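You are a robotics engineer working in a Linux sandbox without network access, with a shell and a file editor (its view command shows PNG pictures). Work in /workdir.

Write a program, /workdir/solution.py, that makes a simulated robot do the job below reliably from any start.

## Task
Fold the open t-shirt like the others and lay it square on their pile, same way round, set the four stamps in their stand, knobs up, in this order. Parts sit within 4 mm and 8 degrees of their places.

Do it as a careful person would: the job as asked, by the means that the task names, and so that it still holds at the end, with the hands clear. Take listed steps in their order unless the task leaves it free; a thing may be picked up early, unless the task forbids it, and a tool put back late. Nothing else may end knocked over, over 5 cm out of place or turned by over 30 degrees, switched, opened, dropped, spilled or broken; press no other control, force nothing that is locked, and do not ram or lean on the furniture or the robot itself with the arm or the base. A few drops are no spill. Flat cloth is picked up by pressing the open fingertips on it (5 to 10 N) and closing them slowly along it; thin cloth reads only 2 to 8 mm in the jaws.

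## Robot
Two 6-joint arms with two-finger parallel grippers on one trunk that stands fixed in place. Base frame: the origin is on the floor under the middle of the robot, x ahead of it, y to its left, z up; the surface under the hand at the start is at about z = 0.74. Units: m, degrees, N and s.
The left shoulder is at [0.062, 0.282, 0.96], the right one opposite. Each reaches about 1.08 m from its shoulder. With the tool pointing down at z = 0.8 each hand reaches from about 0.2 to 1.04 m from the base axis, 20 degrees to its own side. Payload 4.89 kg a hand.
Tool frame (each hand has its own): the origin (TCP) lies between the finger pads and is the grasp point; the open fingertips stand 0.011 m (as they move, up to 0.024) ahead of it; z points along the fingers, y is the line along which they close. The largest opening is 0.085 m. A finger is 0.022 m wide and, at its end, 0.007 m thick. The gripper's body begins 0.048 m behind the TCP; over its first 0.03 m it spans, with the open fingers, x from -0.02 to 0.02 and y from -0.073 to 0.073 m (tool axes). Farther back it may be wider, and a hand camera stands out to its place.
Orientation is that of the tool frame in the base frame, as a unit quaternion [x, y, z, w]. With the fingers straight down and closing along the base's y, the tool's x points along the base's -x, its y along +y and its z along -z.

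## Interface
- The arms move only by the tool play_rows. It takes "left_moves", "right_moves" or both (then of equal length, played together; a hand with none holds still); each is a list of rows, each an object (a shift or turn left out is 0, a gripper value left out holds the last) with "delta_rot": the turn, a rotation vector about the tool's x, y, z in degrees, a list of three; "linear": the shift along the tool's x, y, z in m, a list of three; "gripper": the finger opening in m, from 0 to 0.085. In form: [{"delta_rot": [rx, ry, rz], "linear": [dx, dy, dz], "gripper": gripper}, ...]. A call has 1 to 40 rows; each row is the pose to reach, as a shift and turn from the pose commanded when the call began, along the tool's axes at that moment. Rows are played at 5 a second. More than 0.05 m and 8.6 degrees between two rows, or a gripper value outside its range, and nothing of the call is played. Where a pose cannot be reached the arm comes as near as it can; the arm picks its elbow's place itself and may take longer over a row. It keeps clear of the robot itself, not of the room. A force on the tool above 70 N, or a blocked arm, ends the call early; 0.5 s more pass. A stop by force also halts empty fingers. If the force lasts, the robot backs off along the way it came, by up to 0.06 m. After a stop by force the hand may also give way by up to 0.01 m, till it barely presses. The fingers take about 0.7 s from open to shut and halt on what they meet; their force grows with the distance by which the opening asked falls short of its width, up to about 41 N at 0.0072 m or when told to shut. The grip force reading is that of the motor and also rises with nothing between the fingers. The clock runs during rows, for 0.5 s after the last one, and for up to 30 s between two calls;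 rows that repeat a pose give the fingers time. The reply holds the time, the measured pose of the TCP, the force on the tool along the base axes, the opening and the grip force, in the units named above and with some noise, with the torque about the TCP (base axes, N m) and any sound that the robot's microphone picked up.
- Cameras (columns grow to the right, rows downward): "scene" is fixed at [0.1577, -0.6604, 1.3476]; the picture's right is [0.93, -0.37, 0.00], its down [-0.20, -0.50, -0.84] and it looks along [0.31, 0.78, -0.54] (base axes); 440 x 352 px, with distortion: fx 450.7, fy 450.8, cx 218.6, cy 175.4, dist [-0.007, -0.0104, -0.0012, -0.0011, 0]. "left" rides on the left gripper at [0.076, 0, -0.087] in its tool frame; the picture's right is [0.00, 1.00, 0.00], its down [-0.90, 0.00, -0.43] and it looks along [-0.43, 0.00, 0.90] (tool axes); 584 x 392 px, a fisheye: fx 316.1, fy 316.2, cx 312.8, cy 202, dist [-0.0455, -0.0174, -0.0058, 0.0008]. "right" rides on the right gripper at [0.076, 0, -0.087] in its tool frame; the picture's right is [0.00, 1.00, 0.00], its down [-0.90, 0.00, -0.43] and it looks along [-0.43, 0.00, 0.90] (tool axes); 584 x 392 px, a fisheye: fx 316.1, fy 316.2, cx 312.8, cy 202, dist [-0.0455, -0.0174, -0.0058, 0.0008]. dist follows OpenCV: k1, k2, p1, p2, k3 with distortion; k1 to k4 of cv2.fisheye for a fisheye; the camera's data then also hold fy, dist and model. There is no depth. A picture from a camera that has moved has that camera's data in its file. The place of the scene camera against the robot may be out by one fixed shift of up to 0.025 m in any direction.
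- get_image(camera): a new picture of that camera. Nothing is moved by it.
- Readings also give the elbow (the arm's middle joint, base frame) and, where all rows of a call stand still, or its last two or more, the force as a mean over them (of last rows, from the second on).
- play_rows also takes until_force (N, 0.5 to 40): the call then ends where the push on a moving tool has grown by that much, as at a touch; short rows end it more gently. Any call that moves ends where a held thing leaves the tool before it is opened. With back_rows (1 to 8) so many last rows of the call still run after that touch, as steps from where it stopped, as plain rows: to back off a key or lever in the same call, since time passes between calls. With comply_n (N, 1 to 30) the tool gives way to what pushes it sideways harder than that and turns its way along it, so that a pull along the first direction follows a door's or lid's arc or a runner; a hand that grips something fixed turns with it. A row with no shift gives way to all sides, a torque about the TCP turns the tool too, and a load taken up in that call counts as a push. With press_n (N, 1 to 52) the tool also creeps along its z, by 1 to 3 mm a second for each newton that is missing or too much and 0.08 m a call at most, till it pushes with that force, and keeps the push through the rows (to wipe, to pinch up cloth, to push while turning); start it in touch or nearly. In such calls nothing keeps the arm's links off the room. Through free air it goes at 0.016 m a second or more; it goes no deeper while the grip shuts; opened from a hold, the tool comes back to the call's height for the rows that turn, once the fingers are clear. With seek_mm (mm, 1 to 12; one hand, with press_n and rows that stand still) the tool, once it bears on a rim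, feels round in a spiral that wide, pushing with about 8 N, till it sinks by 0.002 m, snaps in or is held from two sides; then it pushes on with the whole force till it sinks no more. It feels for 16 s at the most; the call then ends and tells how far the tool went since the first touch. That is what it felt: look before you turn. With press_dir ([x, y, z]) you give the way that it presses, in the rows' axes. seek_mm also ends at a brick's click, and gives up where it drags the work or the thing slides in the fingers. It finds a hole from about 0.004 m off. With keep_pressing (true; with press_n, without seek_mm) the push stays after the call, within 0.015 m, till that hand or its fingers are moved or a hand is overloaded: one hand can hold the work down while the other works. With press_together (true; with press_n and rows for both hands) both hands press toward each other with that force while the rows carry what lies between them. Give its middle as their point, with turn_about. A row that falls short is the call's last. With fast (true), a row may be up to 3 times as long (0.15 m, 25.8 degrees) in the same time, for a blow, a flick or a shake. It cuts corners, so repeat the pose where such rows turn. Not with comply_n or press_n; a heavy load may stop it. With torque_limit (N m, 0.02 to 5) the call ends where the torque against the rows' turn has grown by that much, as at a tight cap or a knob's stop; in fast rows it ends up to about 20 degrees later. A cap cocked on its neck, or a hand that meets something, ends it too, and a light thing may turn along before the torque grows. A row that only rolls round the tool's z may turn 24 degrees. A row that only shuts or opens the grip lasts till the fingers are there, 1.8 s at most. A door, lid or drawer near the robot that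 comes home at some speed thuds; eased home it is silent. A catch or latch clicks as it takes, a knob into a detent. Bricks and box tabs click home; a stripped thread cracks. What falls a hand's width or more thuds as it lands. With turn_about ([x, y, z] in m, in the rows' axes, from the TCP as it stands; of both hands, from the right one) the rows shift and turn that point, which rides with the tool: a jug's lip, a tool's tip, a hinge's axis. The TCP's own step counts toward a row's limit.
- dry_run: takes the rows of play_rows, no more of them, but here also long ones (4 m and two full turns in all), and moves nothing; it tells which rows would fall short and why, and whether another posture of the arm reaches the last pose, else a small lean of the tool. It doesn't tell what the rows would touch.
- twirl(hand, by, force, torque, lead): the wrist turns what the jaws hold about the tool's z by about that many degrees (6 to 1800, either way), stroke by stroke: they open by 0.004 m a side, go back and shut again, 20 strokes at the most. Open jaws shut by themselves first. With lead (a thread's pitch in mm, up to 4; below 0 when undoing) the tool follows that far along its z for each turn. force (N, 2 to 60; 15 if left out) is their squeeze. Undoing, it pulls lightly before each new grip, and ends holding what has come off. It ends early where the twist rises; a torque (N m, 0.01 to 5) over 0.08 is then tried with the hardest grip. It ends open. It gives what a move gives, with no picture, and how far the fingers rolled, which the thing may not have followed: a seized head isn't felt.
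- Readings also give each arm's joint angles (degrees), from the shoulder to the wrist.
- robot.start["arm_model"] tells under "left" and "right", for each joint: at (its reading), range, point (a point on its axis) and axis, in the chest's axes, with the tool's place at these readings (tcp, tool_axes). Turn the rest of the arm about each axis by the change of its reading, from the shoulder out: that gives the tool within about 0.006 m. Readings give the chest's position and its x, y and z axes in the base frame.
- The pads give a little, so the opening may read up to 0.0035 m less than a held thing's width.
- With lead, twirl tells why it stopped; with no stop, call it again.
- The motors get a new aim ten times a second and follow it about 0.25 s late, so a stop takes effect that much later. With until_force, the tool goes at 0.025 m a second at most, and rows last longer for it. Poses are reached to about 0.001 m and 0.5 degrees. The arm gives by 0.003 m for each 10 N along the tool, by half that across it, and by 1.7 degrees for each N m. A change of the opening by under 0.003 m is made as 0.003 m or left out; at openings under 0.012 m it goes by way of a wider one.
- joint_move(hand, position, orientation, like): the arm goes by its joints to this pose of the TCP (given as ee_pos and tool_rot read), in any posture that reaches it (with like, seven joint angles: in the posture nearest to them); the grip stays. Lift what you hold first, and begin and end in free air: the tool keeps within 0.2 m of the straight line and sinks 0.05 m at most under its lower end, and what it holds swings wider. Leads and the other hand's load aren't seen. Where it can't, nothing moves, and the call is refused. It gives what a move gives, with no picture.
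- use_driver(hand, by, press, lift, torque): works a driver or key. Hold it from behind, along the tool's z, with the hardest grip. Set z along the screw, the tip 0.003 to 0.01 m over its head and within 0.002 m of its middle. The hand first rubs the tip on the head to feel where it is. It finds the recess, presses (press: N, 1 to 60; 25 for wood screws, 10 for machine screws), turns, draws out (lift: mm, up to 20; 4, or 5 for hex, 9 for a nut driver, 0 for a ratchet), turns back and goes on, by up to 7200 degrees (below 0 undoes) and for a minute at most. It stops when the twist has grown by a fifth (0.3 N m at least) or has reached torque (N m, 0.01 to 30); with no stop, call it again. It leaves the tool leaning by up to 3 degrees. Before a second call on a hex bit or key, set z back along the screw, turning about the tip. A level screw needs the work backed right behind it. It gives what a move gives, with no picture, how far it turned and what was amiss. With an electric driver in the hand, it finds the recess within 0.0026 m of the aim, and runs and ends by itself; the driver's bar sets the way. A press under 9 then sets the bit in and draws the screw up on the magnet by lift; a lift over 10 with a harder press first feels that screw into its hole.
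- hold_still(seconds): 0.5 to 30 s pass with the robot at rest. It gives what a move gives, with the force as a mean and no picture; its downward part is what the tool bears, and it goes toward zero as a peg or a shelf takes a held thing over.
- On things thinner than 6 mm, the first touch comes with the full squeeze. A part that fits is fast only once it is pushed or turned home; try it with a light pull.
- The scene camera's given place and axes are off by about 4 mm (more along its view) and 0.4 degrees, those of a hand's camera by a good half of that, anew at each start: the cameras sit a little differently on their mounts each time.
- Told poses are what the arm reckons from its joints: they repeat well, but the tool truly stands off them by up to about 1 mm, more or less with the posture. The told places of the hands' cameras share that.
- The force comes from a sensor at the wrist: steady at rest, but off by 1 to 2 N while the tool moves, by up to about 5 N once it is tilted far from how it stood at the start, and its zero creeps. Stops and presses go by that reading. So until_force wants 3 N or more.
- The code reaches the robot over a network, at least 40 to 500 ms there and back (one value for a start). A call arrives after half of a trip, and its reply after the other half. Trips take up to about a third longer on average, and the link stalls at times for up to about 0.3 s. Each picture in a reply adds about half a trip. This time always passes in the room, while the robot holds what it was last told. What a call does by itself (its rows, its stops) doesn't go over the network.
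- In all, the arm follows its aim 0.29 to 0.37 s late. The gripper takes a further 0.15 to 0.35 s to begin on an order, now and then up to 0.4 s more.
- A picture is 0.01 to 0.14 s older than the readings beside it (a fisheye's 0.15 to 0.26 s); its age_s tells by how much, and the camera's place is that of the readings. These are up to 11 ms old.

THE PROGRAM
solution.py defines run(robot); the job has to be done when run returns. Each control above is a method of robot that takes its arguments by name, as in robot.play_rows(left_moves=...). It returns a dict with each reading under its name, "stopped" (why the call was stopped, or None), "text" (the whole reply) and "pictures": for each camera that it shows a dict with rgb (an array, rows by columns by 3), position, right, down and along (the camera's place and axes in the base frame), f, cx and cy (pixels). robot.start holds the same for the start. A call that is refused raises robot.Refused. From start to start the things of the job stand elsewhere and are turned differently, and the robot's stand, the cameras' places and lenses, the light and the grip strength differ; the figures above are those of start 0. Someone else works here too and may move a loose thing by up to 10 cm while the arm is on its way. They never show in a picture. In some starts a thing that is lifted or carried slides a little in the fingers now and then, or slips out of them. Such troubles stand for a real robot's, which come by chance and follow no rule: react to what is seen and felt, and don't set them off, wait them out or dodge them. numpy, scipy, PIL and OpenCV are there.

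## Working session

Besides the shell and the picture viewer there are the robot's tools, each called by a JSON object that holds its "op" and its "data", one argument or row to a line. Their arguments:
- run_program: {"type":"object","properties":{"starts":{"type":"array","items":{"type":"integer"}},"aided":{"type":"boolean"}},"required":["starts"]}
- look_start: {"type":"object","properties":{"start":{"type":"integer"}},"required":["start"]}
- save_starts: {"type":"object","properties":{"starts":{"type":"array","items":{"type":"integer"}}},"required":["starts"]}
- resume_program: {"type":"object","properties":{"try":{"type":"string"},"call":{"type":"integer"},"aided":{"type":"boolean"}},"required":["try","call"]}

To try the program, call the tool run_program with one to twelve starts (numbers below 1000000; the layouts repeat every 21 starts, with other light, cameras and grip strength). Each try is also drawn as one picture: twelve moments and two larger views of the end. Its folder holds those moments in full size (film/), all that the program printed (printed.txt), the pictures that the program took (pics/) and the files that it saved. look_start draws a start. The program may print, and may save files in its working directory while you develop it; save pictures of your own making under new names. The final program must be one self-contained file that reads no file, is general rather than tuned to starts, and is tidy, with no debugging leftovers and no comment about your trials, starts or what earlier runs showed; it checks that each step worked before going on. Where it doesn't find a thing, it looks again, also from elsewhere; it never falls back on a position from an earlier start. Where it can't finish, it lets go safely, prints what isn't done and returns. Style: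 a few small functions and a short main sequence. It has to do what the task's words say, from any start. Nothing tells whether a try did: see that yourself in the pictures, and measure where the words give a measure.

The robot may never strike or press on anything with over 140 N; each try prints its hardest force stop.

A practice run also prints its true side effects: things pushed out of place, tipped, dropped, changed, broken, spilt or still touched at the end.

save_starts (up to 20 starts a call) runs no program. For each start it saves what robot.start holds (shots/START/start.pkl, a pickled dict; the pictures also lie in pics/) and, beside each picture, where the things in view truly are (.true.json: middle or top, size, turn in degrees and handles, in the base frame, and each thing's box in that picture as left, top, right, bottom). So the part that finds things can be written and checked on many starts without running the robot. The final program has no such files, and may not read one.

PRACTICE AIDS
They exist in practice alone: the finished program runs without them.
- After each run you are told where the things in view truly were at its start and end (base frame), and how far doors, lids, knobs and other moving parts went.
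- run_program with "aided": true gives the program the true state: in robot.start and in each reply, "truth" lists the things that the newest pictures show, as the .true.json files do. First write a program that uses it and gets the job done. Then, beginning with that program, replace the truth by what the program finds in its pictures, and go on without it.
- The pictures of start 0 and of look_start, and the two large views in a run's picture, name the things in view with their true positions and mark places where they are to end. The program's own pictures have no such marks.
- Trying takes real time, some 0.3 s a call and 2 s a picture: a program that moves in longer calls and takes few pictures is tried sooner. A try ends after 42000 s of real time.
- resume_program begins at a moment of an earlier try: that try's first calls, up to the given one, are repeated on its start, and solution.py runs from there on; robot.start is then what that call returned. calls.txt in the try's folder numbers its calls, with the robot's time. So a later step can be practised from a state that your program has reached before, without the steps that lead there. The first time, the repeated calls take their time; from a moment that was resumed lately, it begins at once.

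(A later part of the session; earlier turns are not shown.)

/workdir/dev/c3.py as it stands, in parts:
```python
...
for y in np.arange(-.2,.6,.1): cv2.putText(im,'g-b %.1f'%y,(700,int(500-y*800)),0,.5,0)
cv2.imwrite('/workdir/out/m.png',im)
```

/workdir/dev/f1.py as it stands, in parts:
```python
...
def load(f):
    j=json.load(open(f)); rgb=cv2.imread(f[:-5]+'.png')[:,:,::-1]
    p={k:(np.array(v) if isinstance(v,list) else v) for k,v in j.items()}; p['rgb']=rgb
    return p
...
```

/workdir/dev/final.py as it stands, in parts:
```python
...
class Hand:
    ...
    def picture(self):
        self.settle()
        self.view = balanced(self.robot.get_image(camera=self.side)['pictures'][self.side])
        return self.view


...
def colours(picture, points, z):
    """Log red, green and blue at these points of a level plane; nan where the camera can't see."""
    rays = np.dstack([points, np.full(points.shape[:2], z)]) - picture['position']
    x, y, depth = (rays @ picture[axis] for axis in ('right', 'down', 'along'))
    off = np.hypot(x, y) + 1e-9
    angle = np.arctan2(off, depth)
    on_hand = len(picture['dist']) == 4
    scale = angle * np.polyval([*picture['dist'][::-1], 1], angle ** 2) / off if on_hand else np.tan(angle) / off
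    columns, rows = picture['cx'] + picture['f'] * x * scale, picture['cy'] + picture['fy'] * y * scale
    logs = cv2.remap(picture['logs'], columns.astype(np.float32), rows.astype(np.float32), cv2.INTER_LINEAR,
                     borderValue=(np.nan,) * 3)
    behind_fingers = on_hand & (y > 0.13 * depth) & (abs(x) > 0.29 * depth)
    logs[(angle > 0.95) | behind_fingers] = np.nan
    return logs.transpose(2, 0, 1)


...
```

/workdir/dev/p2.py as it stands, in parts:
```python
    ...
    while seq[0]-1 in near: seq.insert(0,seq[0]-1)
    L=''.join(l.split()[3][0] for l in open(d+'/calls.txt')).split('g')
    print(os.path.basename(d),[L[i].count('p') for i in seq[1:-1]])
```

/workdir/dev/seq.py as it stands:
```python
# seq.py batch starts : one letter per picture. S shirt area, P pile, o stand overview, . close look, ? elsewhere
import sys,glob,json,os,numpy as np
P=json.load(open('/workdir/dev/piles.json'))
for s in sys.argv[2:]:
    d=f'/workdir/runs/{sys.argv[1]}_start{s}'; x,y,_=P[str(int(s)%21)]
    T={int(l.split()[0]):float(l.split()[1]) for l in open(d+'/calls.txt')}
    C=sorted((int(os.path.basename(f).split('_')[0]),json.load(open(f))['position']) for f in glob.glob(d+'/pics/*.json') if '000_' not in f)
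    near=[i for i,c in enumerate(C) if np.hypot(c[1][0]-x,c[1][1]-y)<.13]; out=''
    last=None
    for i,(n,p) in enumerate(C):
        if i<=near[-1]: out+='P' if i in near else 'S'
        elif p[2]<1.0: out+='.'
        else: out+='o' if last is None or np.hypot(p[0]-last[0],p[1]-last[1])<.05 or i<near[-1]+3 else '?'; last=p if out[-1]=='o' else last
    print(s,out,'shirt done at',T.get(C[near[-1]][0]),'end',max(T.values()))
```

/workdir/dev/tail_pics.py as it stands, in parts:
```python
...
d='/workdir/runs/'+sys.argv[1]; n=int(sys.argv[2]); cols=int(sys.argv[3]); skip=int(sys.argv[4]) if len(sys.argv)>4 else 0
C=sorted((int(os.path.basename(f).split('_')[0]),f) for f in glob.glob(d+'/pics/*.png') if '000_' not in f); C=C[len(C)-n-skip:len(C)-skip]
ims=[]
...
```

{"op": "run_program", "data": {
  "starts": [168,176,171,177,143,150,165,11,9,4],
  "aided": true
}}

```text
start 168: the program ran to its end; ended at 382 s after 336 calls; force stops 0; side effects: none; picture: runs/039_start168/film.png
truly, at the start (base frame, m): blue t-shirt middle [0.506, -0.25, 0.742], its own corners (two of the hem, then the upper outer ends) [[0.283, -0.428, 0.742], [0.266, -0.096, 0.742], [0.608, 0.008, 0.743], [0.634, -0.496, 0.743]], the middle of its top edge [0.709, -0.239, 0.742], 100% lying open; round stamp middle [0.33, 0.109, 0.763], turned 72.0 degrees; round stamp middle [0.319, 0.242, 0.763], turned 2.0 degrees; round stamp middle [0.407, -0.052, 0.763], turned -17.0 degrees; round stamp middle [0.457, 0.216, 0.763], turned 17.0 degrees; stamp stand middle [0.565, 0.15, 0.749], turned -90.0 degrees; kit case middle [0.855, 0.11, 0.757], turned 90.0 degrees; napkin middle [0.88, -0.26, 0.741], its own corners [[1.044, -0.128, 0.741], [0.748, -0.097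, 0.742], [0.722, -0.392, 0.741], [1.008, -0.422, 0.741]], 99% lying open
truly, at the end (base frame, m): blue t-shirt middle [0.461, -0.628, 0.793], its own corners (two of the hem, then the upper outer ends) [[0.422, -0.566, 0.791], [0.403, -0.631, 0.786], [0.496, -0.581, 0.788], [0.486, -0.659, 0.782]], the middle of its top edge [0.583, -0.641, 0.779], 27% lying open; round stamp middle [0.565, 0.233, 0.769], turned 101.0 degrees; round stamp middle [0.565, 0.177, 0.769], turned 11.0 degrees; round stamp middle [0.565, 0.065, 0.769], turned 1.0 degrees; round stamp middle [0.565, 0.121, 0.769], turned 13.0 degrees; folded blue t-shirt middle [0.465, -0.622, 0.771], turned -98.0 degrees; folded blue t-shirt middle [0.464, -0.624, 0.75], turned -100.0 degrees; hexagonal resist block middle [0.75, -0.545, 0.758], turned 107.0 degrees
draw -1.0 -0.114 0.033 0.061
draw 1.0 -0.102 0.082 0.013
draw -1.0 -0.096 0.08 0.01

start 176: the program ran to its end; ended at 472 s after 361 calls; force stops 0; side effects: none; picture: runs/039_start176/film.png
truly, at the start (base frame, m): blue t-shirt middle [0.506, -0.25, 0.742], its own corners (two of the hem, then the upper outer ends) [[0.283, -0.428, 0.742], [0.266, -0.096, 0.742], [0.608, 0.008, 0.743], [0.634, -0.496, 0.743]], the middle of its top edge [0.709, -0.239, 0.742], 100% lying open; round stamp middle [0.372, 0.023, 0.763], turned 159.0 degrees; round stamp middle [0.34, 0.112, 0.763], turned -35.0 degrees; round stamp middle [0.453, 0.128, 0.763], turned 5.0 degrees; round stamp middle [0.429, 0.231, 0.763], turned -81.0 degrees; stamp stand middle [0.565, 0.15, 0.749], turned -90.0 degrees; napkin middle [0.88, -0.26, 0.741], its own corners [[1.044, -0.128, 0.741], [0.748, -0.097, 0.742], [0.722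, -0.392, 0.741], [1.008, -0.422, 0.741]], 99% lying open; hexagonal resist block middle [0.75, -0.545, 0.758], turned 107.0 degrees; blue indigo pot middle [0.825, -0.545, 0.766], turned 90.0 degrees; triangular resist block middle [0.893, -0.547, 0.758], turned 107.0 degrees; square resist block middle [0.788, -0.625, 0.758], turned 107.0 degrees
truly, at the end (base frame, m): blue t-shirt middle [0.428, -0.621, 0.792], its own corners (two of the hem, then the upper outer ends) [[0.374, -0.569, 0.792], [0.385, -0.658, 0.786], [0.449, -0.57, 0.788], [0.464, -0.614, 0.782]], the middle of its top edge [0.548, -0.604, 0.783], 29% lying open; round stamp middle [0.565, 0.121, 0.769], turned -173.0 degrees; round stamp middle [0.564, 0.177, 0.769], turned -13.0 degrees; round stamp middle [0.565, 0.065, 0.769], turned 7.0 degrees; round stamp middle [0.565, 0.233, 0.769], turned -75.0 degrees; folded blue t-shirt middle [0.437, -0.609, 0.771], turned -80.0 degrees; folded blue t-shirt middle [0.437, -0.6, 0.75], turned -83.0 degrees; hexagonal resist block middle [0.75, -0.545, 0.758], turned 107.0 degrees
draw -1.0 -0.118 0.029 0.067
draw 1.0 -0.106 0.082 0.015
draw -1.0 -0.102 0.088 0.009

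start 171: the program ran to its end; ended at 509 s after 342 calls; force stops 0; side effects: none; picture: runs/039_start171/film.png
truly, at the start (base frame, m): blue t-shirt middle [0.744, 0.25, 0.742], its own corners (two of the hem, then the upper outer ends) [[0.966, 0.428, 0.742], [0.984, 0.096, 0.742], [0.642, -0.008, 0.743], [0.616, 0.496, 0.743]], the middle of its top edge [0.541, 0.239, 0.742], 100% lying open; round stamp middle [0.789, 0.005, 0.763], turned -69.0 degrees; round stamp middle [0.901, -0.16, 0.763], turned -62.0 degrees; round stamp middle [0.863, 0.042, 0.763], turned -89.0 degrees; round stamp middle [0.83, -0.077, 0.763], turned 30.0 degrees; napkin middle [0.37, 0.26, 0.741], its own corners [[0.206, 0.127, 0.741], [0.502, 0.097, 0.742], [0.528, 0.392, 0.741], [0.242, 0.422, 0.741]], 99% lying open; stamp stand middle [0.685, -0.15, 0.749], turned 90.0 degrees; hexagonal resist block middle [0.5, 0.545, 0.758], turned -73.0 degrees; blue indigo pot middle [0.425, 0.545, 0.766], turned -90.0 degrees; kit case middle [0.395, -0.11, 0.757], turned -90.0 degrees; triangular resist block middle [0.356, 0.547, 0.758], turned -73.0 degrees; square resist block middle [0.462, 0.625, 0.758], turned -73.0 degrees; yellow weld pot middle [0.275, 0.545, 0.766], turned -90.0 degrees; red madder pot middle [0.387, 0.625, 0.766], turned -90.0 degrees
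truly, at the end (base frame, m): blue t-shirt middle [0.798, 0.682, 0.794], its own corners (two of the hem, then the upper outer ends) [[0.861, 0.646, 0.792], [0.831, 0.714, 0.792], [0.773, 0.64, 0.788], [0.754, 0.712, 0.782]], the middle of its top edge [0.684, 0.638, 0.781], 28% lying open; round stamp middle [0.684, -0.122, 0.769], turned -74.0 degrees; round stamp middle [0.684, -0.178, 0.769], turned -58.0 degrees; round stamp middle [0.684, -0.067, 0.769], turned -89.0 degrees; round stamp middle [0.684, -0.234, 0.769], turned 23.0 degrees; blue indigo pot middle [0.425, 0.545, 0.766], turned -90.0 degrees; hexagonal resist block middle [0.5, 0.545, 0.758], turned -73.0 degrees; red madder pot middle [0.387, 0.625, 0.766], turned -90.0 degrees; square resist block middle [0.462, 0.625, 0.758], turned -73.0 degrees; triangular resist block middle [0.356, 0.547, 0.758], turned -73.0 degrees; purple logwood pot middle [0.312, 0.625, 0.766], turned -90.0 degrees; yellow weld pot middle [0.275, 0.545, 0.766], turned -90.0 degrees; napkin middle [0.37, 0.26, 0.741], its own corners [[0.206, 0.127, 0.741], [0.502, 0.097, 0.742], [0.528, 0.392, 0.741], [0.242, 0.422, 0.741]], 99% lying open
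draw -1.0 -0.114 0.033 0.061
draw 1.0 -0.102 0.08 0.014
draw -1.0 -0.092 0.084 0.005

start 177: the program ran to its end; ended at 364 s after 350 calls; force stops 0; side effects: none; picture: runs/039_start177/film.png
truly, at the start (base frame, m): blue t-shirt middle [0.744, 0.25, 0.742], its own corners (two of the hem, then the upper outer ends) [[0.966, 0.428, 0.742], [0.984, 0.096, 0.742], [0.642, -0.008, 0.743], [0.616, 0.496, 0.743]], the middle of its top edge [0.541, 0.239, 0.742], 100% lying open; round stamp middle [0.874, 0.031, 0.763], turned -140.0 degrees; round stamp middle [0.849, -0.147, 0.763], turned 6.0 degrees; round stamp middle [0.84, -0.058, 0.763], turned 106.0 degrees; round stamp middle [0.955, -0.162, 0.763], turned -105.0 degrees; stamp stand middle [0.685, -0.15, 0.749], turned 90.0 degrees; kit case middle [0.395, -0.11, 0.757], turned -90.0 degrees; napkin middle [0.37, 0.26, 0.741], its own corners [[0.206, 0.127, 0.741], [0.502, 0.097, 0.742], [0.528, 0.392, 0.741], [0.242, 0.422, 0.741]], 99% lying open; hexagonal resist block middle [0.5, 0.545, 0.758], turned -73.0 degrees
truly, at the end (base frame, m): blue t-shirt middle [0.784, 0.651, 0.793], its own corners (two of the hem, then the upper outer ends) [[0.831, 0.615, 0.791], [0.826, 0.677, 0.787], [0.753, 0.608, 0.796], [0.748, 0.705, 0.783]], the middle of its top edge [0.668, 0.62, 0.783], 27% lying open; round stamp middle [0.685, -0.121, 0.769], turned -144.0 degrees; round stamp middle [0.685, -0.233, 0.769], turned 3.0 degrees; round stamp middle [0.684, -0.178, 0.769], turned 102.0 degrees; round stamp middle [0.685, -0.065, 0.769], turned -92.0 degrees; blue indigo pot middle [0.425, 0.545, 0.766], turned -90.0 degrees; hexagonal resist block middle [0.5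, 0.545, 0.758], turned -73.0 degrees; red madder pot middle [0.387, 0.625, 0.766], turned -90.0 degrees; square resist block middle [0.462, 0.625, 0.758], turned -73.0 degrees; triangular resist block middle [0.356, 0.547, 0.758], turned -73.0 degrees; purple logwood pot middle [0.312, 0.625, 0.766], turned -90.0 degrees; yellow weld pot middle [0.275, 0.545, 0.766], turned -90.0 degrees; napkin middle [0.37, 0.26, 0.741], its own corners [[0.206, 0.127, 0.741], [0.502, 0.097, 0.742], [0.528, 0.392, 0.741], [0.242, 0.422, 0.741]], 99% lying open; folded blue t-shirt middle [0.776, 0.655, 0.771], turned 98.0 degrees
draw -1.0 -0.112 0.035 0.058
draw 1.0 -0.096 0.082 0.009
draw -1.0 -0.094 0.086 0.005

start 143: the program ran to its end; ended at 446 s after 351 calls; force stops 0; side effects: none; picture: runs/039_start143/film.png
truly, at the start (base frame, m): blue t-shirt middle [0.744, 0.25, 0.742], its own corners (two of the hem, then the upper outer ends) [[0.966, 0.428, 0.742], [0.984, 0.096, 0.742], [0.642, -0.008, 0.743], [0.616, 0.496, 0.743]], the middle of its top edge [0.541, 0.239, 0.742], 100% lying open; round stamp middle [0.871, -0.106, 0.763], turned 81.0 degrees; round stamp middle [0.946, -0.071, 0.763], turned -66.0 degrees; round stamp middle [0.923, -0.187, 0.763], turned -144.0 degrees; round stamp middle [0.842, -0.003, 0.763], turned 104.0 degrees; stamp stand middle [0.685, -0.15, 0.749], turned 90.0 degrees; kit case middle [0.395, -0.11, 0.757], turned -90.0 degrees; napkin middle [0.37, 0.26, 0.741], its own corners [[0.206, 0.127, 0.741], [0.502, 0.097, 0.742], [0.528, 0.392, 0.741], [0.242, 0.422, 0.741]], 99% lying open; hexagonal resist block middle [0.5, 0.545, 0.758], turned -73.0 degrees
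truly, at the end (base frame, m): blue t-shirt middle [0.783, 0.652, 0.793], its own corners (two of the hem, then the upper outer ends) [[0.811, 0.588, 0.793], [0.829, 0.648, 0.794], [0.744, 0.618, 0.793], [0.768, 0.692, 0.783]], the middle of its top edge [0.665, 0.683, 0.781], 27% lying open; round stamp middle [0.685, -0.234, 0.769], turned 77.0 degrees; round stamp middle [0.685, -0.122, 0.769], turned -61.0 degrees; round stamp middle [0.684, -0.066, 0.769], turned -130.0 degrees; round stamp middle [0.684, -0.178, 0.769], turned 97.0 degrees; blue indigo pot middle [0.425, 0.545, 0.766], turned -90.0 degrees; hexagonal resist block middle [0.5, 0.545, 0.758], turned -73.0 degrees; red madder pot middle [0.387, 0.625, 0.766], turned -90.0 degrees; square resist block middle [0.462, 0.625, 0.758], turned -73.0 degrees; triangular resist block middle [0.356, 0.547, 0.758], turned -73.0 degrees; napkin middle [0.37, 0.26, 0.741], its own corners [[0.206, 0.127, 0.741], [0.502, 0.097, 0.742], [0.528, 0.392, 0.741], [0.242, 0.422, 0.741]], 99% lying open; folded blue t-shirt middle [0.777, 0.65, 0.771], turned 77.0 degrees
draw -1.0 -0.116 0.031 0.064
draw 1.0 -0.094 0.086 0.005

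start 150: the program ran to its end; ended at 539 s after 412 calls; force stops 0; side effects: none; picture: runs/039_start150/film.png
truly, at the start (base frame, m): blue t-shirt middle [0.744, 0.25, 0.742], its own corners (two of the hem, then the upper outer ends) [[0.966, 0.428, 0.742], [0.984, 0.096, 0.742], [0.642, -0.008, 0.743], [0.616, 0.496, 0.743]], the middle of its top edge [0.541, 0.239, 0.742], 100% lying open; round stamp middle [0.789, 0.005, 0.763], turned -69.0 degrees; round stamp middle [0.901, -0.16, 0.763], turned -62.0 degrees; round stamp middle [0.863, 0.042, 0.763], turned -89.0 degrees; round stamp middle [0.83, -0.077, 0.763], turned 30.0 degrees; stamp stand middle [0.685, -0.15, 0.749], turned 90.0 degrees; napkin middle [0.37, 0.26, 0.741], its own corners [[0.206, 0.127, 0.741], [0.502, 0.097, 0.742], [0.528, 0.392, 0.741], [0.242, 0.422, 0.741]], 99% lying open; kit case middle [0.395, -0.11, 0.757], turned -90.0 degrees
truly, at the end (base frame, m): blue t-shirt middle [0.803, 0.687, 0.793], its own corners (two of the hem, then the upper outer ends) [[0.855, 0.647, 0.792], [0.852, 0.72, 0.785], [0.783, 0.637, 0.788], [0.753, 0.721, 0.782]], the middle of its top edge [0.689, 0.648, 0.783], 28% lying open; round stamp middle [0.684, -0.123, 0.769], turned -74.0 degrees; round stamp middle [0.683, -0.179, 0.769], turned -56.0 degrees; round stamp middle [0.685, -0.067, 0.769], turned -89.0 degrees; round stamp middle [0.682, -0.235, 0.769], turned 22.0 degrees; blue indigo pot middle [0.425, 0.545, 0.766], turned -90.0 degrees; hexagonal resist block middle [0.5, 0.545, 0.758], turned -73.0 degrees; red madder pot middle [0.387, 0.625, 0.766], turned -90.0 degrees; square resist block middle [0.462, 0.625, 0.758], turned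 -73.0 degrees; triangular resist block middle [0.356, 0.547, 0.758], turned -73.0 degrees; purple logwood pot middle [0.312, 0.625, 0.766], turned -90.0 degrees; yellow weld pot middle [0.275, 0.545, 0.766], turned -90.0 degrees; napkin middle [0.37, 0.26, 0.741], its own corners [[0.206, 0.127, 0.741], [0.502, 0.097, 0.742], [0.528, 0.392, 0.741], [0.242, 0.422, 0.741]], 99% lying open
draw -1.0 -0.118 0.029 0.067
draw 1.0 -0.092 0.088 0.003

start 165: the program ran to its end; ended at 874 s after 886 calls; force stops 0; side effects: none; picture: runs/039_start165/film.png
truly, at the start (base frame, m): blue t-shirt middle [0.806, -0.25, 0.742], its own corners (two of the hem, then the upper outer ends) [[0.583, -0.428, 0.742], [0.566, -0.096, 0.742], [0.908, 0.008, 0.743], [0.934, -0.496, 0.743]], the middle of its top edge [1.009, -0.239, 0.742], 100% lying open; round stamp middle [0.771, 0.147, 0.763], turned -76.0 degrees; round stamp middle [0.657, 0.232, 0.763], turned -23.0 degrees; round stamp middle [0.722, 0.048, 0.763], turned -4.0 degrees; round stamp middle [0.6, 0.093, 0.763], turned -89.0 degrees; stamp stand middle [0.865, 0.15, 0.749], turned -90.0 degrees
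truly, at the end (base frame, m): 
draw -1.0 -0.1 0.047 0.04
draw 1.0 -0.11 0.082 0.018
draw -1.0 -0.1 0.08 0.013
Not done: setting the stamps in their stand; a stamp was not found.

start 11: the program ran to its end; ended at 467 s after 346 calls; force stops 0; side effects: none; picture: runs/039_start11/film.png
truly, at the start (base frame, m): blue t-shirt middle [0.506, -0.25, 0.742], its own corners (two of the hem, then the upper outer ends) [[0.283, -0.428, 0.742], [0.266, -0.096, 0.742], [0.608, 0.008, 0.743], [0.634, -0.496, 0.743]], the middle of its top edge [0.709, -0.239, 0.742], 100% lying open; round stamp middle [0.33, 0.267, 0.763], turned 78.0 degrees; round stamp middle [0.392, 0.081, 0.763], turned 101.0 degrees; round stamp middle [0.371, 0.16, 0.763], turned -15.0 degrees; round stamp middle [0.44, 0.239, 0.763], turned -103.0 degrees; stamp stand middle [0.565, 0.15, 0.749], turned -90.0 degrees; kit case middle [0.855, 0.11, 0.757], turned 90.0 degrees
truly, at the end (base frame, m): blue t-shirt middle [0.517, -0.647, 0.793], its own corners (two of the hem, then the upper outer ends) [[0.492, -0.574, 0.794], [0.46, -0.665, 0.79], [0.556, -0.612, 0.787], [0.532, -0.701, 0.783]], the middle of its top edge [0.634, -0.683, 0.779], 28% lying open; round stamp middle [0.566, 0.122, 0.769], turned 78.0 degrees; round stamp middle [0.567, 0.067, 0.769], turned 116.0 degrees; round stamp middle [0.565, 0.177, 0.769], turned -2.0 degrees; round stamp middle [0.565, 0.234, 0.769], turned -98.0 degrees; folded blue t-shirt middle [0.524, -0.636, 0.771], turned -109.0 degrees; folded blue t-shirt middle [0.522, -0.631, 0.75], turned -111.0 degrees; hexagonal resist block middle [0.75, -0.545, 0.758], turned 107.0 degrees
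draw -1.0 -0.112 0.035 0.058
draw 1.0 -0.102 0.082 0.013
draw -1.0 -0.098 0.08 0.011

start 9: the program ran to its end; ended at 398 s after 354 calls; force stops 0; side effects: none; picture: runs/039_start9/film.png
truly, at the start (base frame, m): blue t-shirt middle [0.744, 0.25, 0.742], its own corners (two of the hem, then the upper outer ends) [[0.966, 0.428, 0.742], [0.984, 0.096, 0.742], [0.642, -0.008, 0.743], [0.616, 0.496, 0.743]], the middle of its top edge [0.541, 0.239, 0.742], 100% lying open; round stamp middle [0.874, 0.031, 0.763], turned -140.0 degrees; round stamp middle [0.849, -0.147, 0.763], turned 6.0 degrees; round stamp middle [0.84, -0.058, 0.763], turned 106.0 degrees; round stamp middle [0.955, -0.162, 0.763], turned -105.0 degrees; kit case middle [0.395, -0.11, 0.757], turned -90.0 degrees; stamp stand middle [0.685, -0.15, 0.749], turned 90.0 degrees; hexagonal resist block middle [0.5, 0.545, 0.758], turned -73.0 degrees; blue indigo pot middle [0.425, 0.545, 0.766], turned -90.0 degrees; folded blue t-shirt middle [0.776, 0.655, 0.771], turned 98.0 degrees
truly, at the end (base frame, m): blue t-shirt middle [0.782, 0.659, 0.793], its own corners (two of the hem, then the upper outer ends) [[0.834, 0.626, 0.792], [0.824, 0.71, 0.791], [0.761, 0.61, 0.792], [0.743, 0.713, 0.783]], the middle of its top edge [0.661, 0.638, 0.783], 27% lying open; round stamp middle [0.685, -0.121, 0.769], turned -144.0 degrees; round stamp middle [0.684, -0.234, 0.769], turned 3.0 degrees; round stamp middle [0.685, -0.178, 0.769], turned 102.0 degrees; round stamp middle [0.686, -0.065, 0.769], turned -92.0 degrees; blue indigo pot middle [0.425, 0.545, 0.766], turned -90.0 degrees; hexagonal resist block middle [0.5, 0.545, 0.758], turned -73.0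 degrees; red madder pot middle [0.387, 0.625, 0.766], turned -90.0 degrees; square resist block middle [0.462, 0.625, 0.758], turned -73.0 degrees; triangular resist block middle [0.356, 0.547, 0.758], turned -73.0 degrees; purple logwood pot middle [0.312, 0.625, 0.766], turned -90.0 degrees; yellow weld pot middle [0.275, 0.545, 0.766], turned -90.0 degrees; napkin middle [0.37, 0.26, 0.741], its own corners [[0.206, 0.127, 0.741], [0.502, 0.097, 0.742], [0.528, 0.392, 0.741], [0.242, 0.422, 0.741]], 99% lying open; folded blue t-shirt middle [0.776, 0.655, 0.771], turned 98.0 degrees
draw -1.0 -0.116 0.031 0.064
draw 1.0 -0.104 0.082 0.014
draw 1.0 -0.09 0.086 0.003

start 4: the program ran to its end; ended at 299 s after 243 calls; force stops 0; side effects: none; picture: runs/039_start4/film.png
truly, at the start (base frame, m): blue t-shirt middle [0.744, 0.1, 0.742], its own corners (two of the hem, then the upper outer ends) [[0.966, 0.278, 0.742], [0.984, -0.054, 0.742], [0.642, -0.158, 0.743], [0.616, 0.346, 0.743]], the middle of its top edge [0.541, 0.089, 0.742], 100% lying open; round stamp middle [0.825, -0.194, 0.763], turned -135.0 degrees; round stamp middle [0.903, -0.417, 0.763], turned 20.0 degrees; round stamp middle [0.921, -0.295, 0.763], turned 89.0 degrees; round stamp middle [0.758, -0.325, 0.763], turned 95.0 degrees; stamp stand middle [0.685, -0.3, 0.749], turned 90.0 degrees; kit case middle [0.395, -0.26, 0.757], turned -90.0 degrees; napkin middle [0.37, 0.11, 0.741], its own corners [[0.206, -0.023, 0.741], [0.502, -0.053, 0.742], [0.528, 0.242, 0.741], [0.242, 0.272, 0.741]], 99% lying open
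truly, at the end (base frame, m): blue t-shirt middle [0.792, 0.395, 0.781], its own corners (two of the hem, then the upper outer ends) [[0.831, 0.335, 0.749], [0.82, 0.483, 0.786], [0.8, 0.416, 0.782], [0.749, 0.232, 0.746]], the middle of its top edge [0.71, 0.381, 0.772], 28% lying open; round stamp middle [0.686, -0.328, 0.769], turned -143.0 degrees; round stamp middle [0.685, -0.217, 0.769], turned 38.0 degrees; round stamp middle [0.685, -0.385, 0.769], turned 84.0 degrees; round stamp middle [0.685, -0.273, 0.769], turned 101.0 degrees; red madder pot middle [0.387, 0.475, 0.766], turned -90.0 degrees; square resist block middle [0.462, 0.475, 0.758], turned -73.0 degrees; purple logwood pot middle [0.312, 0.475, 0.766], turned -90.0 degrees; blue indigo pot middle [0.425, 0.395, 0.766], turned -90.0 degrees; hexagonal resist block middle [0.5, 0.395, 0.758], turned -73.0 degrees; triangular resist block middle [0.356, 0.397, 0.758], turned -73.0 degrees; yellow weld pot middle [0.275, 0.395, 0.766], turned -90.0 degrees; kit case middle [0.395, -0.26, 0.757], turned -90.0 degrees; folded blue t-shirt middle [0.771, 0.498, 0.771], turned 106.0 degrees; folded blue t-shirt middle [0.772, 0.49, 0.75], turned 104.0 degrees
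draw -1.0 -0.202 -0.055 0.193
Not done: folding the t-shirt on to its pile; a sleeve hangs off the pile.
```

```bash
cd /workdir; python3 dev/seq.py 039 168 176 171 177 143 150 165 11 9 4; ls runs/039_start165/pics | wc -l
```

```text
168 SPSSSSSSSPPSPPPPo..o..o..o?..o?..o shirt done at 284.1 end 382.4
176 SPPSSSSSSSPPSPPPPo..o.o..o..o?..o?..o shirt done at 346.6 end 471.9
171 SPPSSSSSSSPPSPPPPo..o..o..o..o..o shirt done at 383.2 end 509.2
177 SPSSSSSSSPPSPPPPo..o..o..o..o??..o shirt done at 255.0 end 364.2
143 SPSSSSSSSPPSPPPo..o..o..o..o??..o shirt done at 308.6 end 446.0
150 SPPSSSSSSSPPSPPPo..o..o..o..o..o..o shirt done at 290.8 end 538.7
165 SPSSSSSSSPPSPPPPo..o..o.o.?..o.?..o.?.o.o.?.?....?.?.??....o...o....?.?....?..?..? shirt done at 444.9 end 873.4
11 SPSSSSSSSPPSPPPPo..o..o?..o?..o?..o shirt done at 353.9 end 467.1
9 SPSSSSSSSPPSPPPPo..o..o..o..o??..o shirt done at 284.5 end 397.7
4 SPSSSSSSSPPSPo..o..o..o..o?.?..o shirt done at 166.2 end 298.8
170
```

View /workdir/runs/039_start165/film.png

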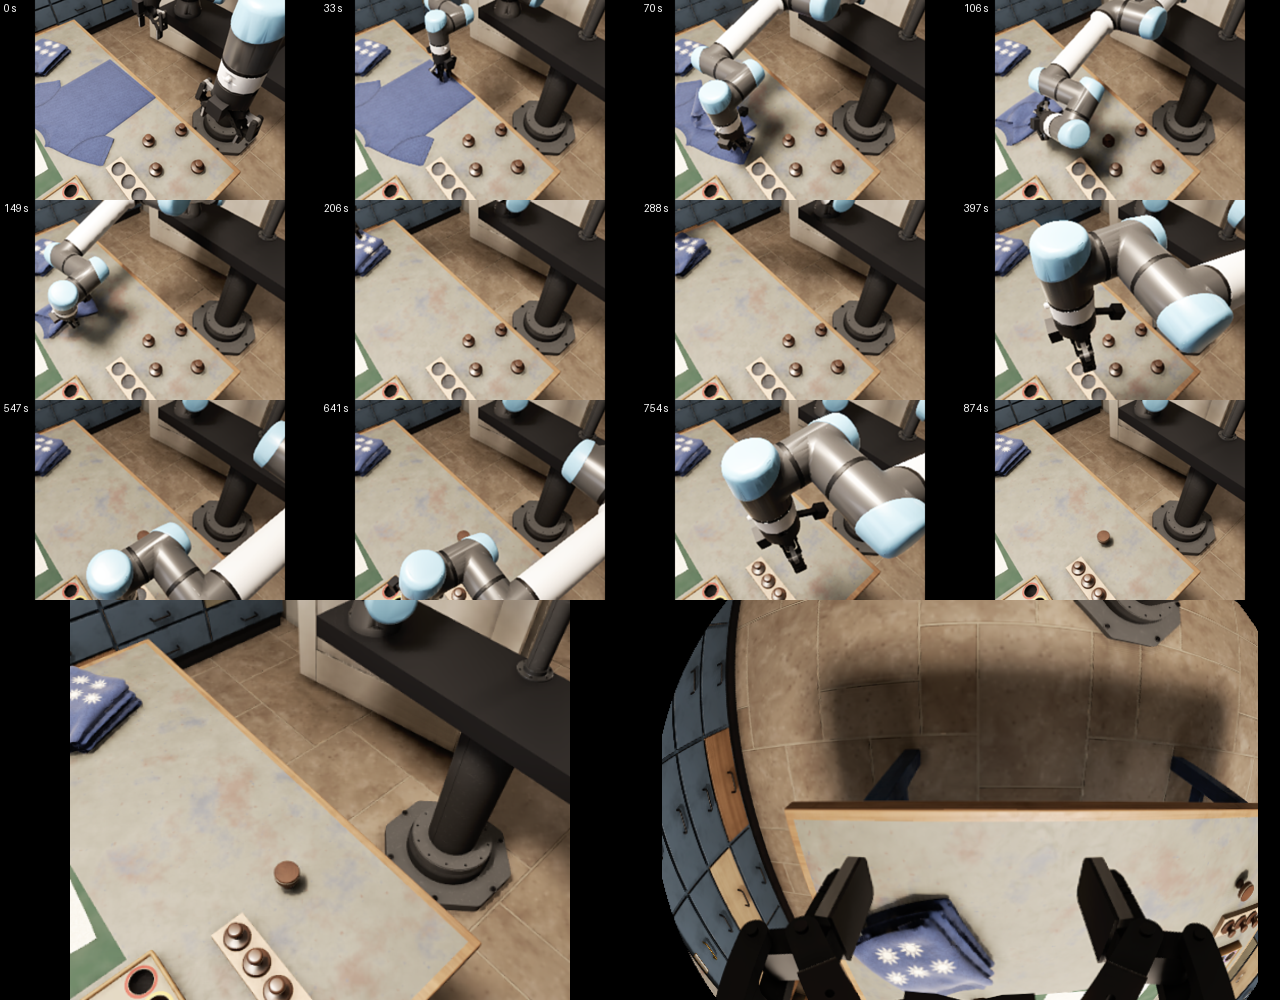

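```bash
cd /workdir; cat > dev/sp.py <<'E'
# sp.py run first count cols : pictures of the stamp phase
import glob,cv2,numpy as np,os,sys,json
d='/workdir/runs/'+sys.argv[1]; a,n,cols=map(int,sys.argv[2:5])
C=sorted((int(os.path.basename(f).split('_')[0]),f) for f in glob.glob(d+'/pics/*.png') if '000_' not in f)
i0=[i for i,(k,f) in enumerate(C) if json.load(open(f[:-3]+'json'))['position'][2]<1.0][0]-1
G=[l.split()[:2] for l in open(d+'/calls.txt') if 'get_image' in l]
ims=[]
for i in range(i0+a,min(len(C),i0+a+n)):
    k,f=C[i]; im=cv2.resize(cv2.imread(f)[:,80:540],None,fx=.7,fy=.7,interpolation=cv2.INTER_AREA); cv2.putText(im,f'{k} c{G[i][0]} {G[i][1]}s',(5,16),0,.5,(0,0,255),2); ims.append(im)
while len(ims)%cols: ims.append(ims[0]*0)
cv2.imwrite('/workdir/out/m.png',np.vstack([np.hstack(ims[i:i+cols]) for i in range(0,len(ims),cols)]))
E
python3 dev/sp.py 039_start165 3 24 6
```

```text
(no output)
```

View /workdir/out/m.png

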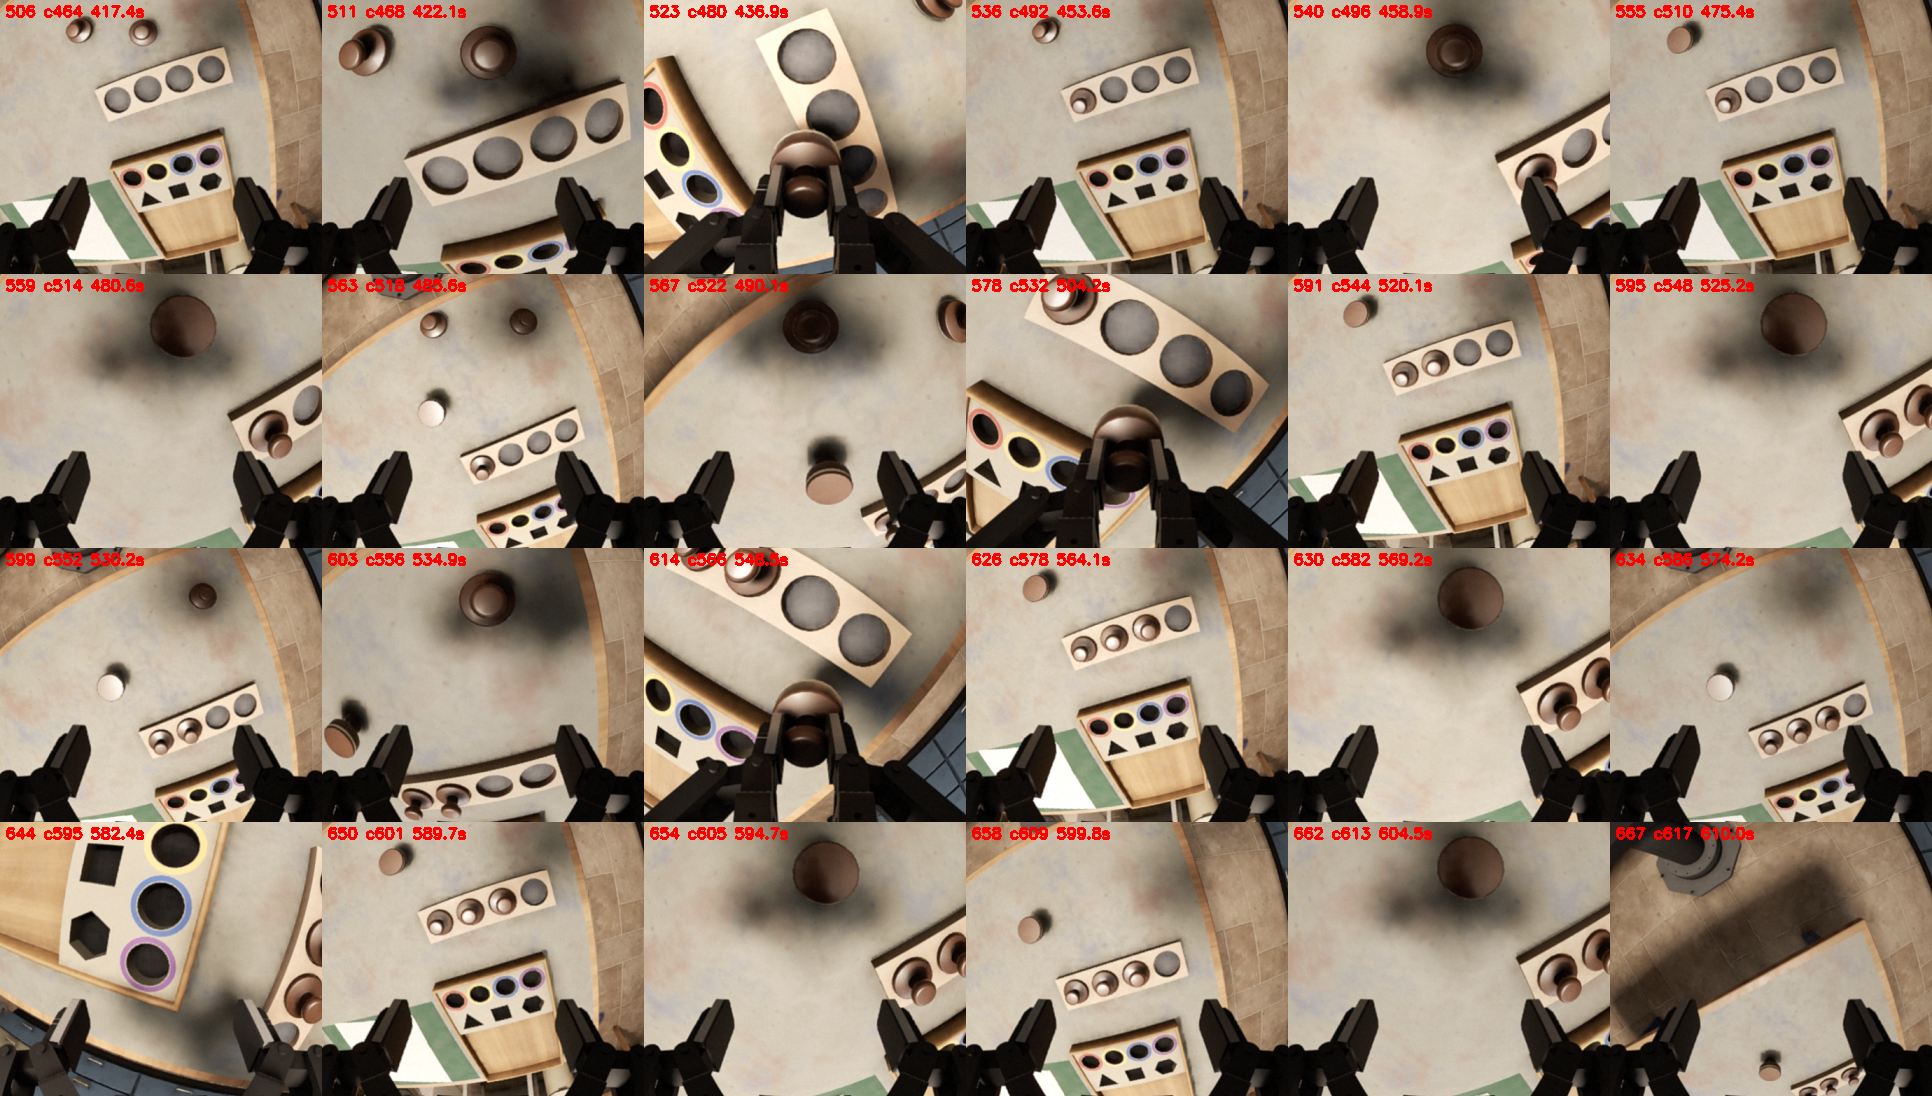

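```bash
cd /workdir; python3 - <<'E'
import cv2,numpy as np,glob,os
C=sorted((int(os.path.basename(f).split('_')[0]),f) for f in glob.glob('/workdir/runs/039_start4/pics/*.png') if '000_' not in f)[5:13]
ims=[]
for k,f in C:
    im=cv2.imread(f)[:,70:550].copy(); cv2.putText(im,str(k),(5,20),0,.7,(0,0,255),2); ims.append(im)
cv2.imwrite('/workdir/out/m.png',np.vstack([np.hstack(ims[:4]),np.hstack(ims[4:])]))
E
awk '{printf "%s:%s:%s ", $1,$2,substr($4,1,1)}' runs/039_start4/calls.txt | cut -c 600-1700; ls runs/039_start4/film
```

```text
.5:p 63:73.7:g 64:74.0:d 65:76.8:p 66:77.9:p 67:81.3:p 68:81.5:d 69:84.7:p 70:86.6:p 71:86.8:d 72:89.8:p 73:90.8:p 74:91.0:g 75:91.3:d 76:94.4:p 77:95.4:p 78:95.6:g 79:96.0:d 80:97.6:p 81:98.7:p 82:98.9:g 83:99.2:d 84:102.0:p 85:103.1:p 86:107.5:p 87:107.8:d 88:111.4:p 89:112.4:p 90:112.6:g 91:113.0:d 92:113.2:d 93:116.0:p 94:117.3:p 95:119.3:p 96:122.2:p 97:122.4:d 98:122.6:d 99:122.8:d 100:123.0:d 101:125.5:p 102:125.7:d 103:125.9:d 104:126.1:d 105:126.3:d 106:126.5:d 107:126.7:d 108:129.6:p 109:130.6:p 110:133.9:p 111:136.1:p 112:136.3:d 113:139.2:p 114:140.2:p 115:140.4:g 116:144.4:p 117:144.6:d 118:147.8:p 119:148.9:p 120:149.1:g 121:149.5:d 122:152.7:p 123:153.8:p 124:154.0:g 125:154.3:d 126:159.1:p 127:160.2:p 128:160.3:g 129:160.7:d 130:163.9:p 131:164.9:p 132:165.1:g 133:165.6:d 134:165.8:d 135:166.0:d 136:166.2:d 137:169.8:p 138:170.9:p 139:171.1:g 140:171.4:d 141:175.0:p 142:176.1:p 143:178.5:p 144:180.3:p 145:180.5:d 146:182.9:p 147:183.9:p 148:184.2:g 149:186.1:p 150:187.1:p 151:188.2:p 152:189.9:p 153:191.6:p 154:192.8:p 155:193.0:d 156:195.6:p 157:196.6:p 158:196.8:g 15
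00_0s.png
01_19s.png
02_38s.png
03_64s.png
04_85s.png
05_102s.png
06_119s.png
07_144s.png
08_175s.png
09_219s.png
10_257s.png
11_299s.png
```

View /workdir/out/m.png

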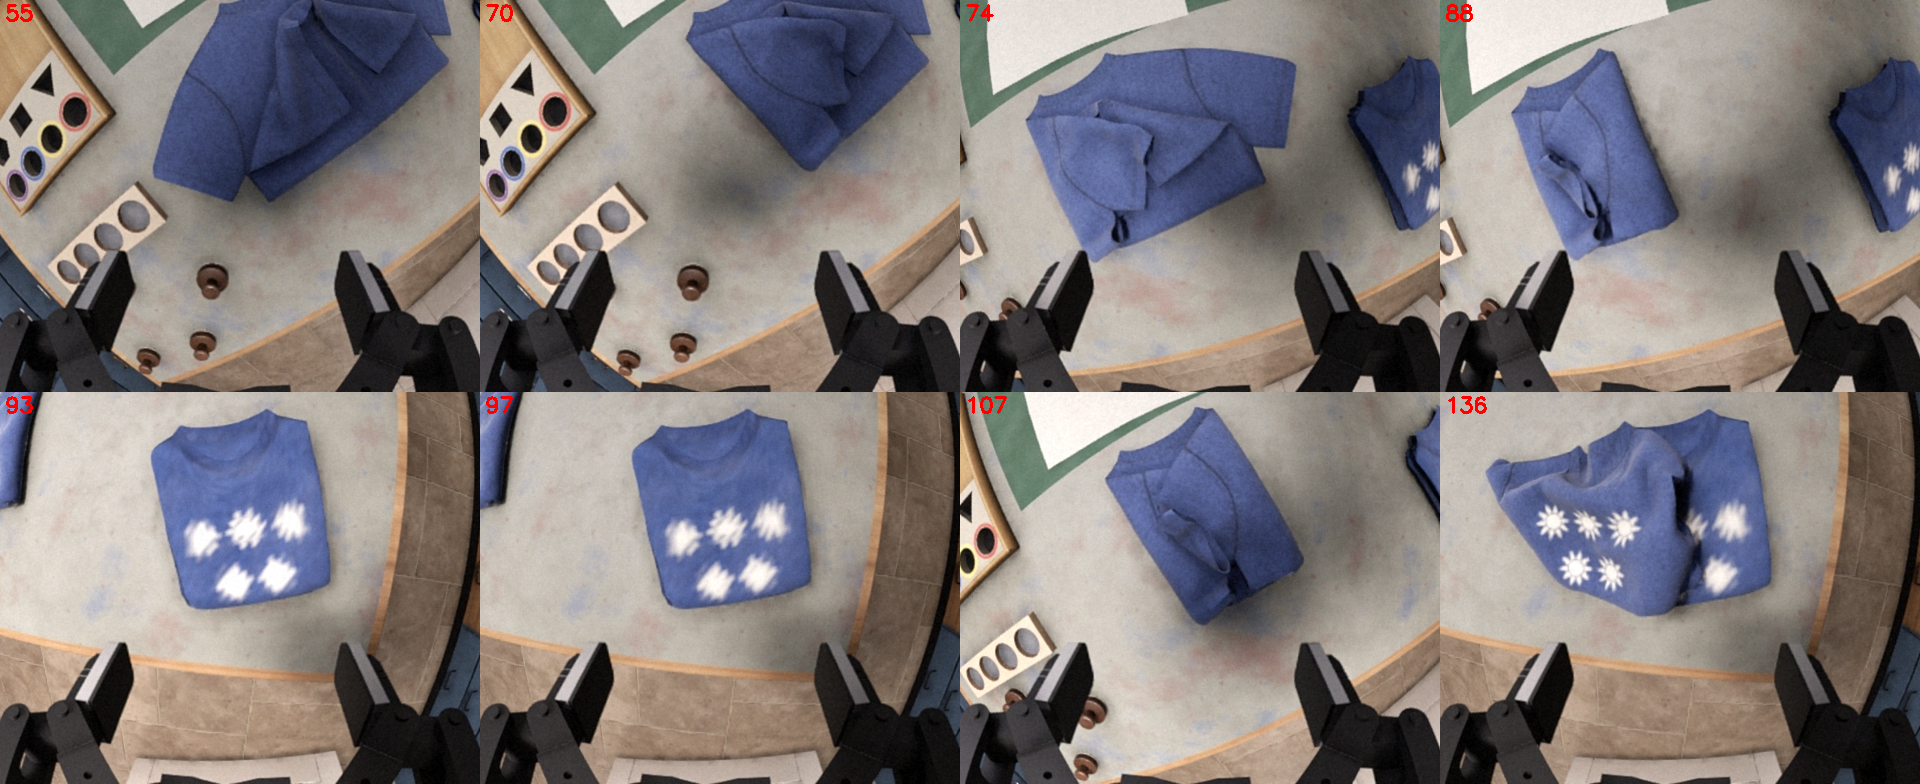

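View /workdir/runs/039_start4/film.png

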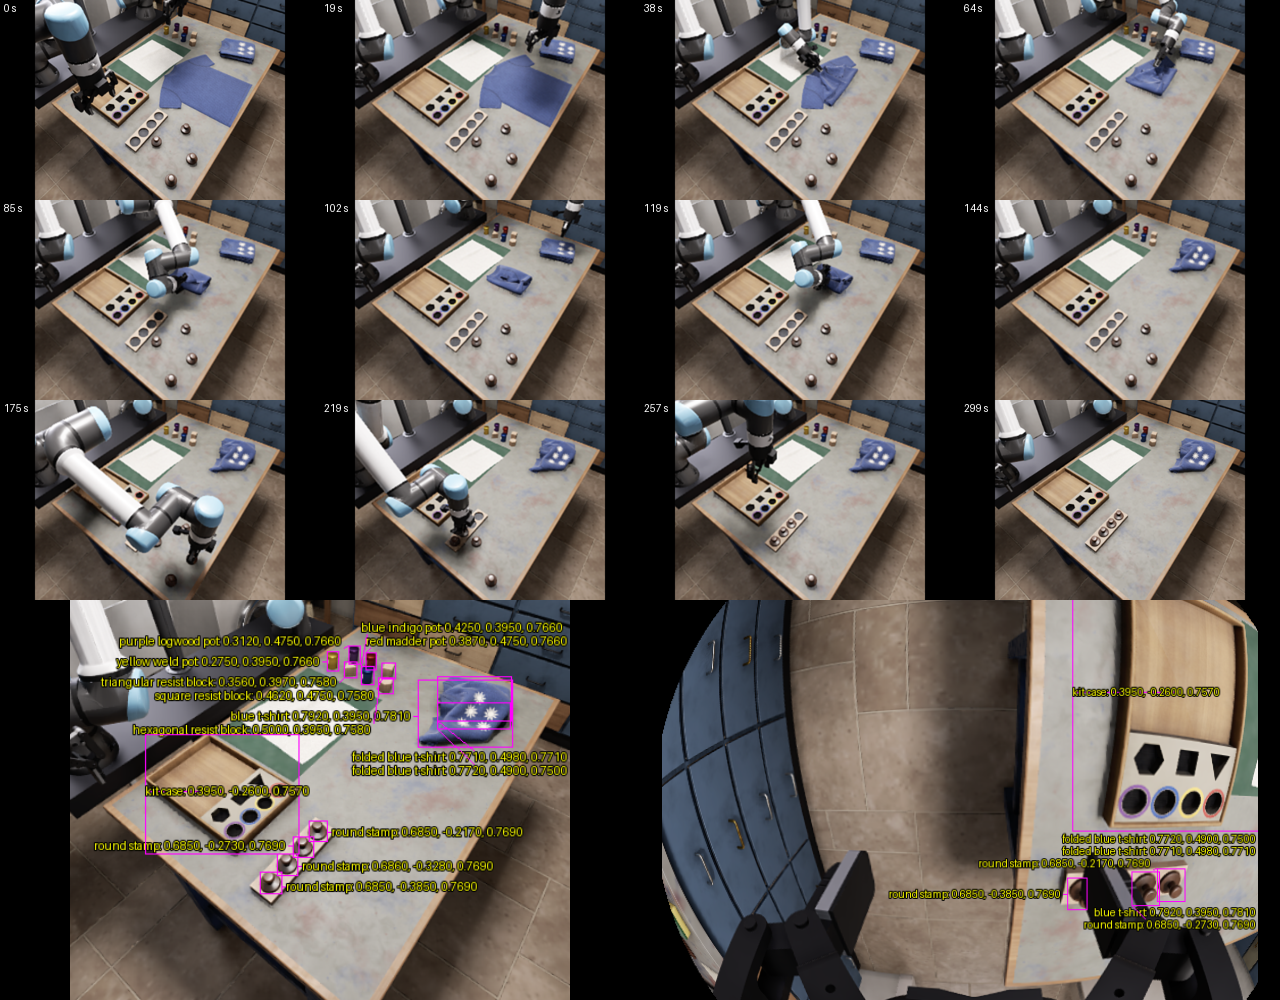

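```bash
cd /workdir; python3 dev/fv.py 039 168 176 171 177 143 150 165 11 9 4; grep -h -i "gap" runs/028_start9[34]/printed.txt runs/026_start55/printed.txt | head -20; ls runs | grep -E "^0(26|27|28|29|30)_" | tr '\n' ' '
```

```text
168 looks 4 u -104..122 v -97..85 print v -9 turn +2.2
176 looks 4 u -109..119 v -112..88 print v -21 turn +2.8
171 looks 4 u -103..121 v -89..94 
177 looks 4 u -113..121 v -91..95 
143 looks 3 u -106..128 v -98..94 
150 looks 3 u -111..116 v -96..92 print v +2 turn +0.5
165 looks 4 u -111..117 v -116..82 print v -17 turn +6.0
11 looks 4 u -101..122 v -108..82 print v -17 turn +1.9
9 looks 4 u -104..125 v -98..84 print v -3 turn +0.4
4 looks 1 u -110..102 v -77..160 
026_start42 026_start46 026_start47 026_start49 026_start52 026_start54 026_start55 026_start57 026_start58 026_start59 026_start60 026_start61 027_start63 027_start65 027_start66 027_start67 027_start70 027_start71 027_start74 027_start75 027_start76 027_start80 027_start81 027_start83 028_start102 028_start84 028_start85 028_start86 028_start87 028_start88 028_start89 028_start92 028_start93 028_start94 028_start95 028_start99 029_start105 029_start106 029_start107 029_start108 029_start109 029_start110 029_start111 029_start112 029_start113 029_start114 029_start116 029_start120 030_start123 030_start126 030_start127 030_start128 030_start129 030_start130 030_start131 030_start132 030_start134 030_start135 030_start137 030_start140 
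```

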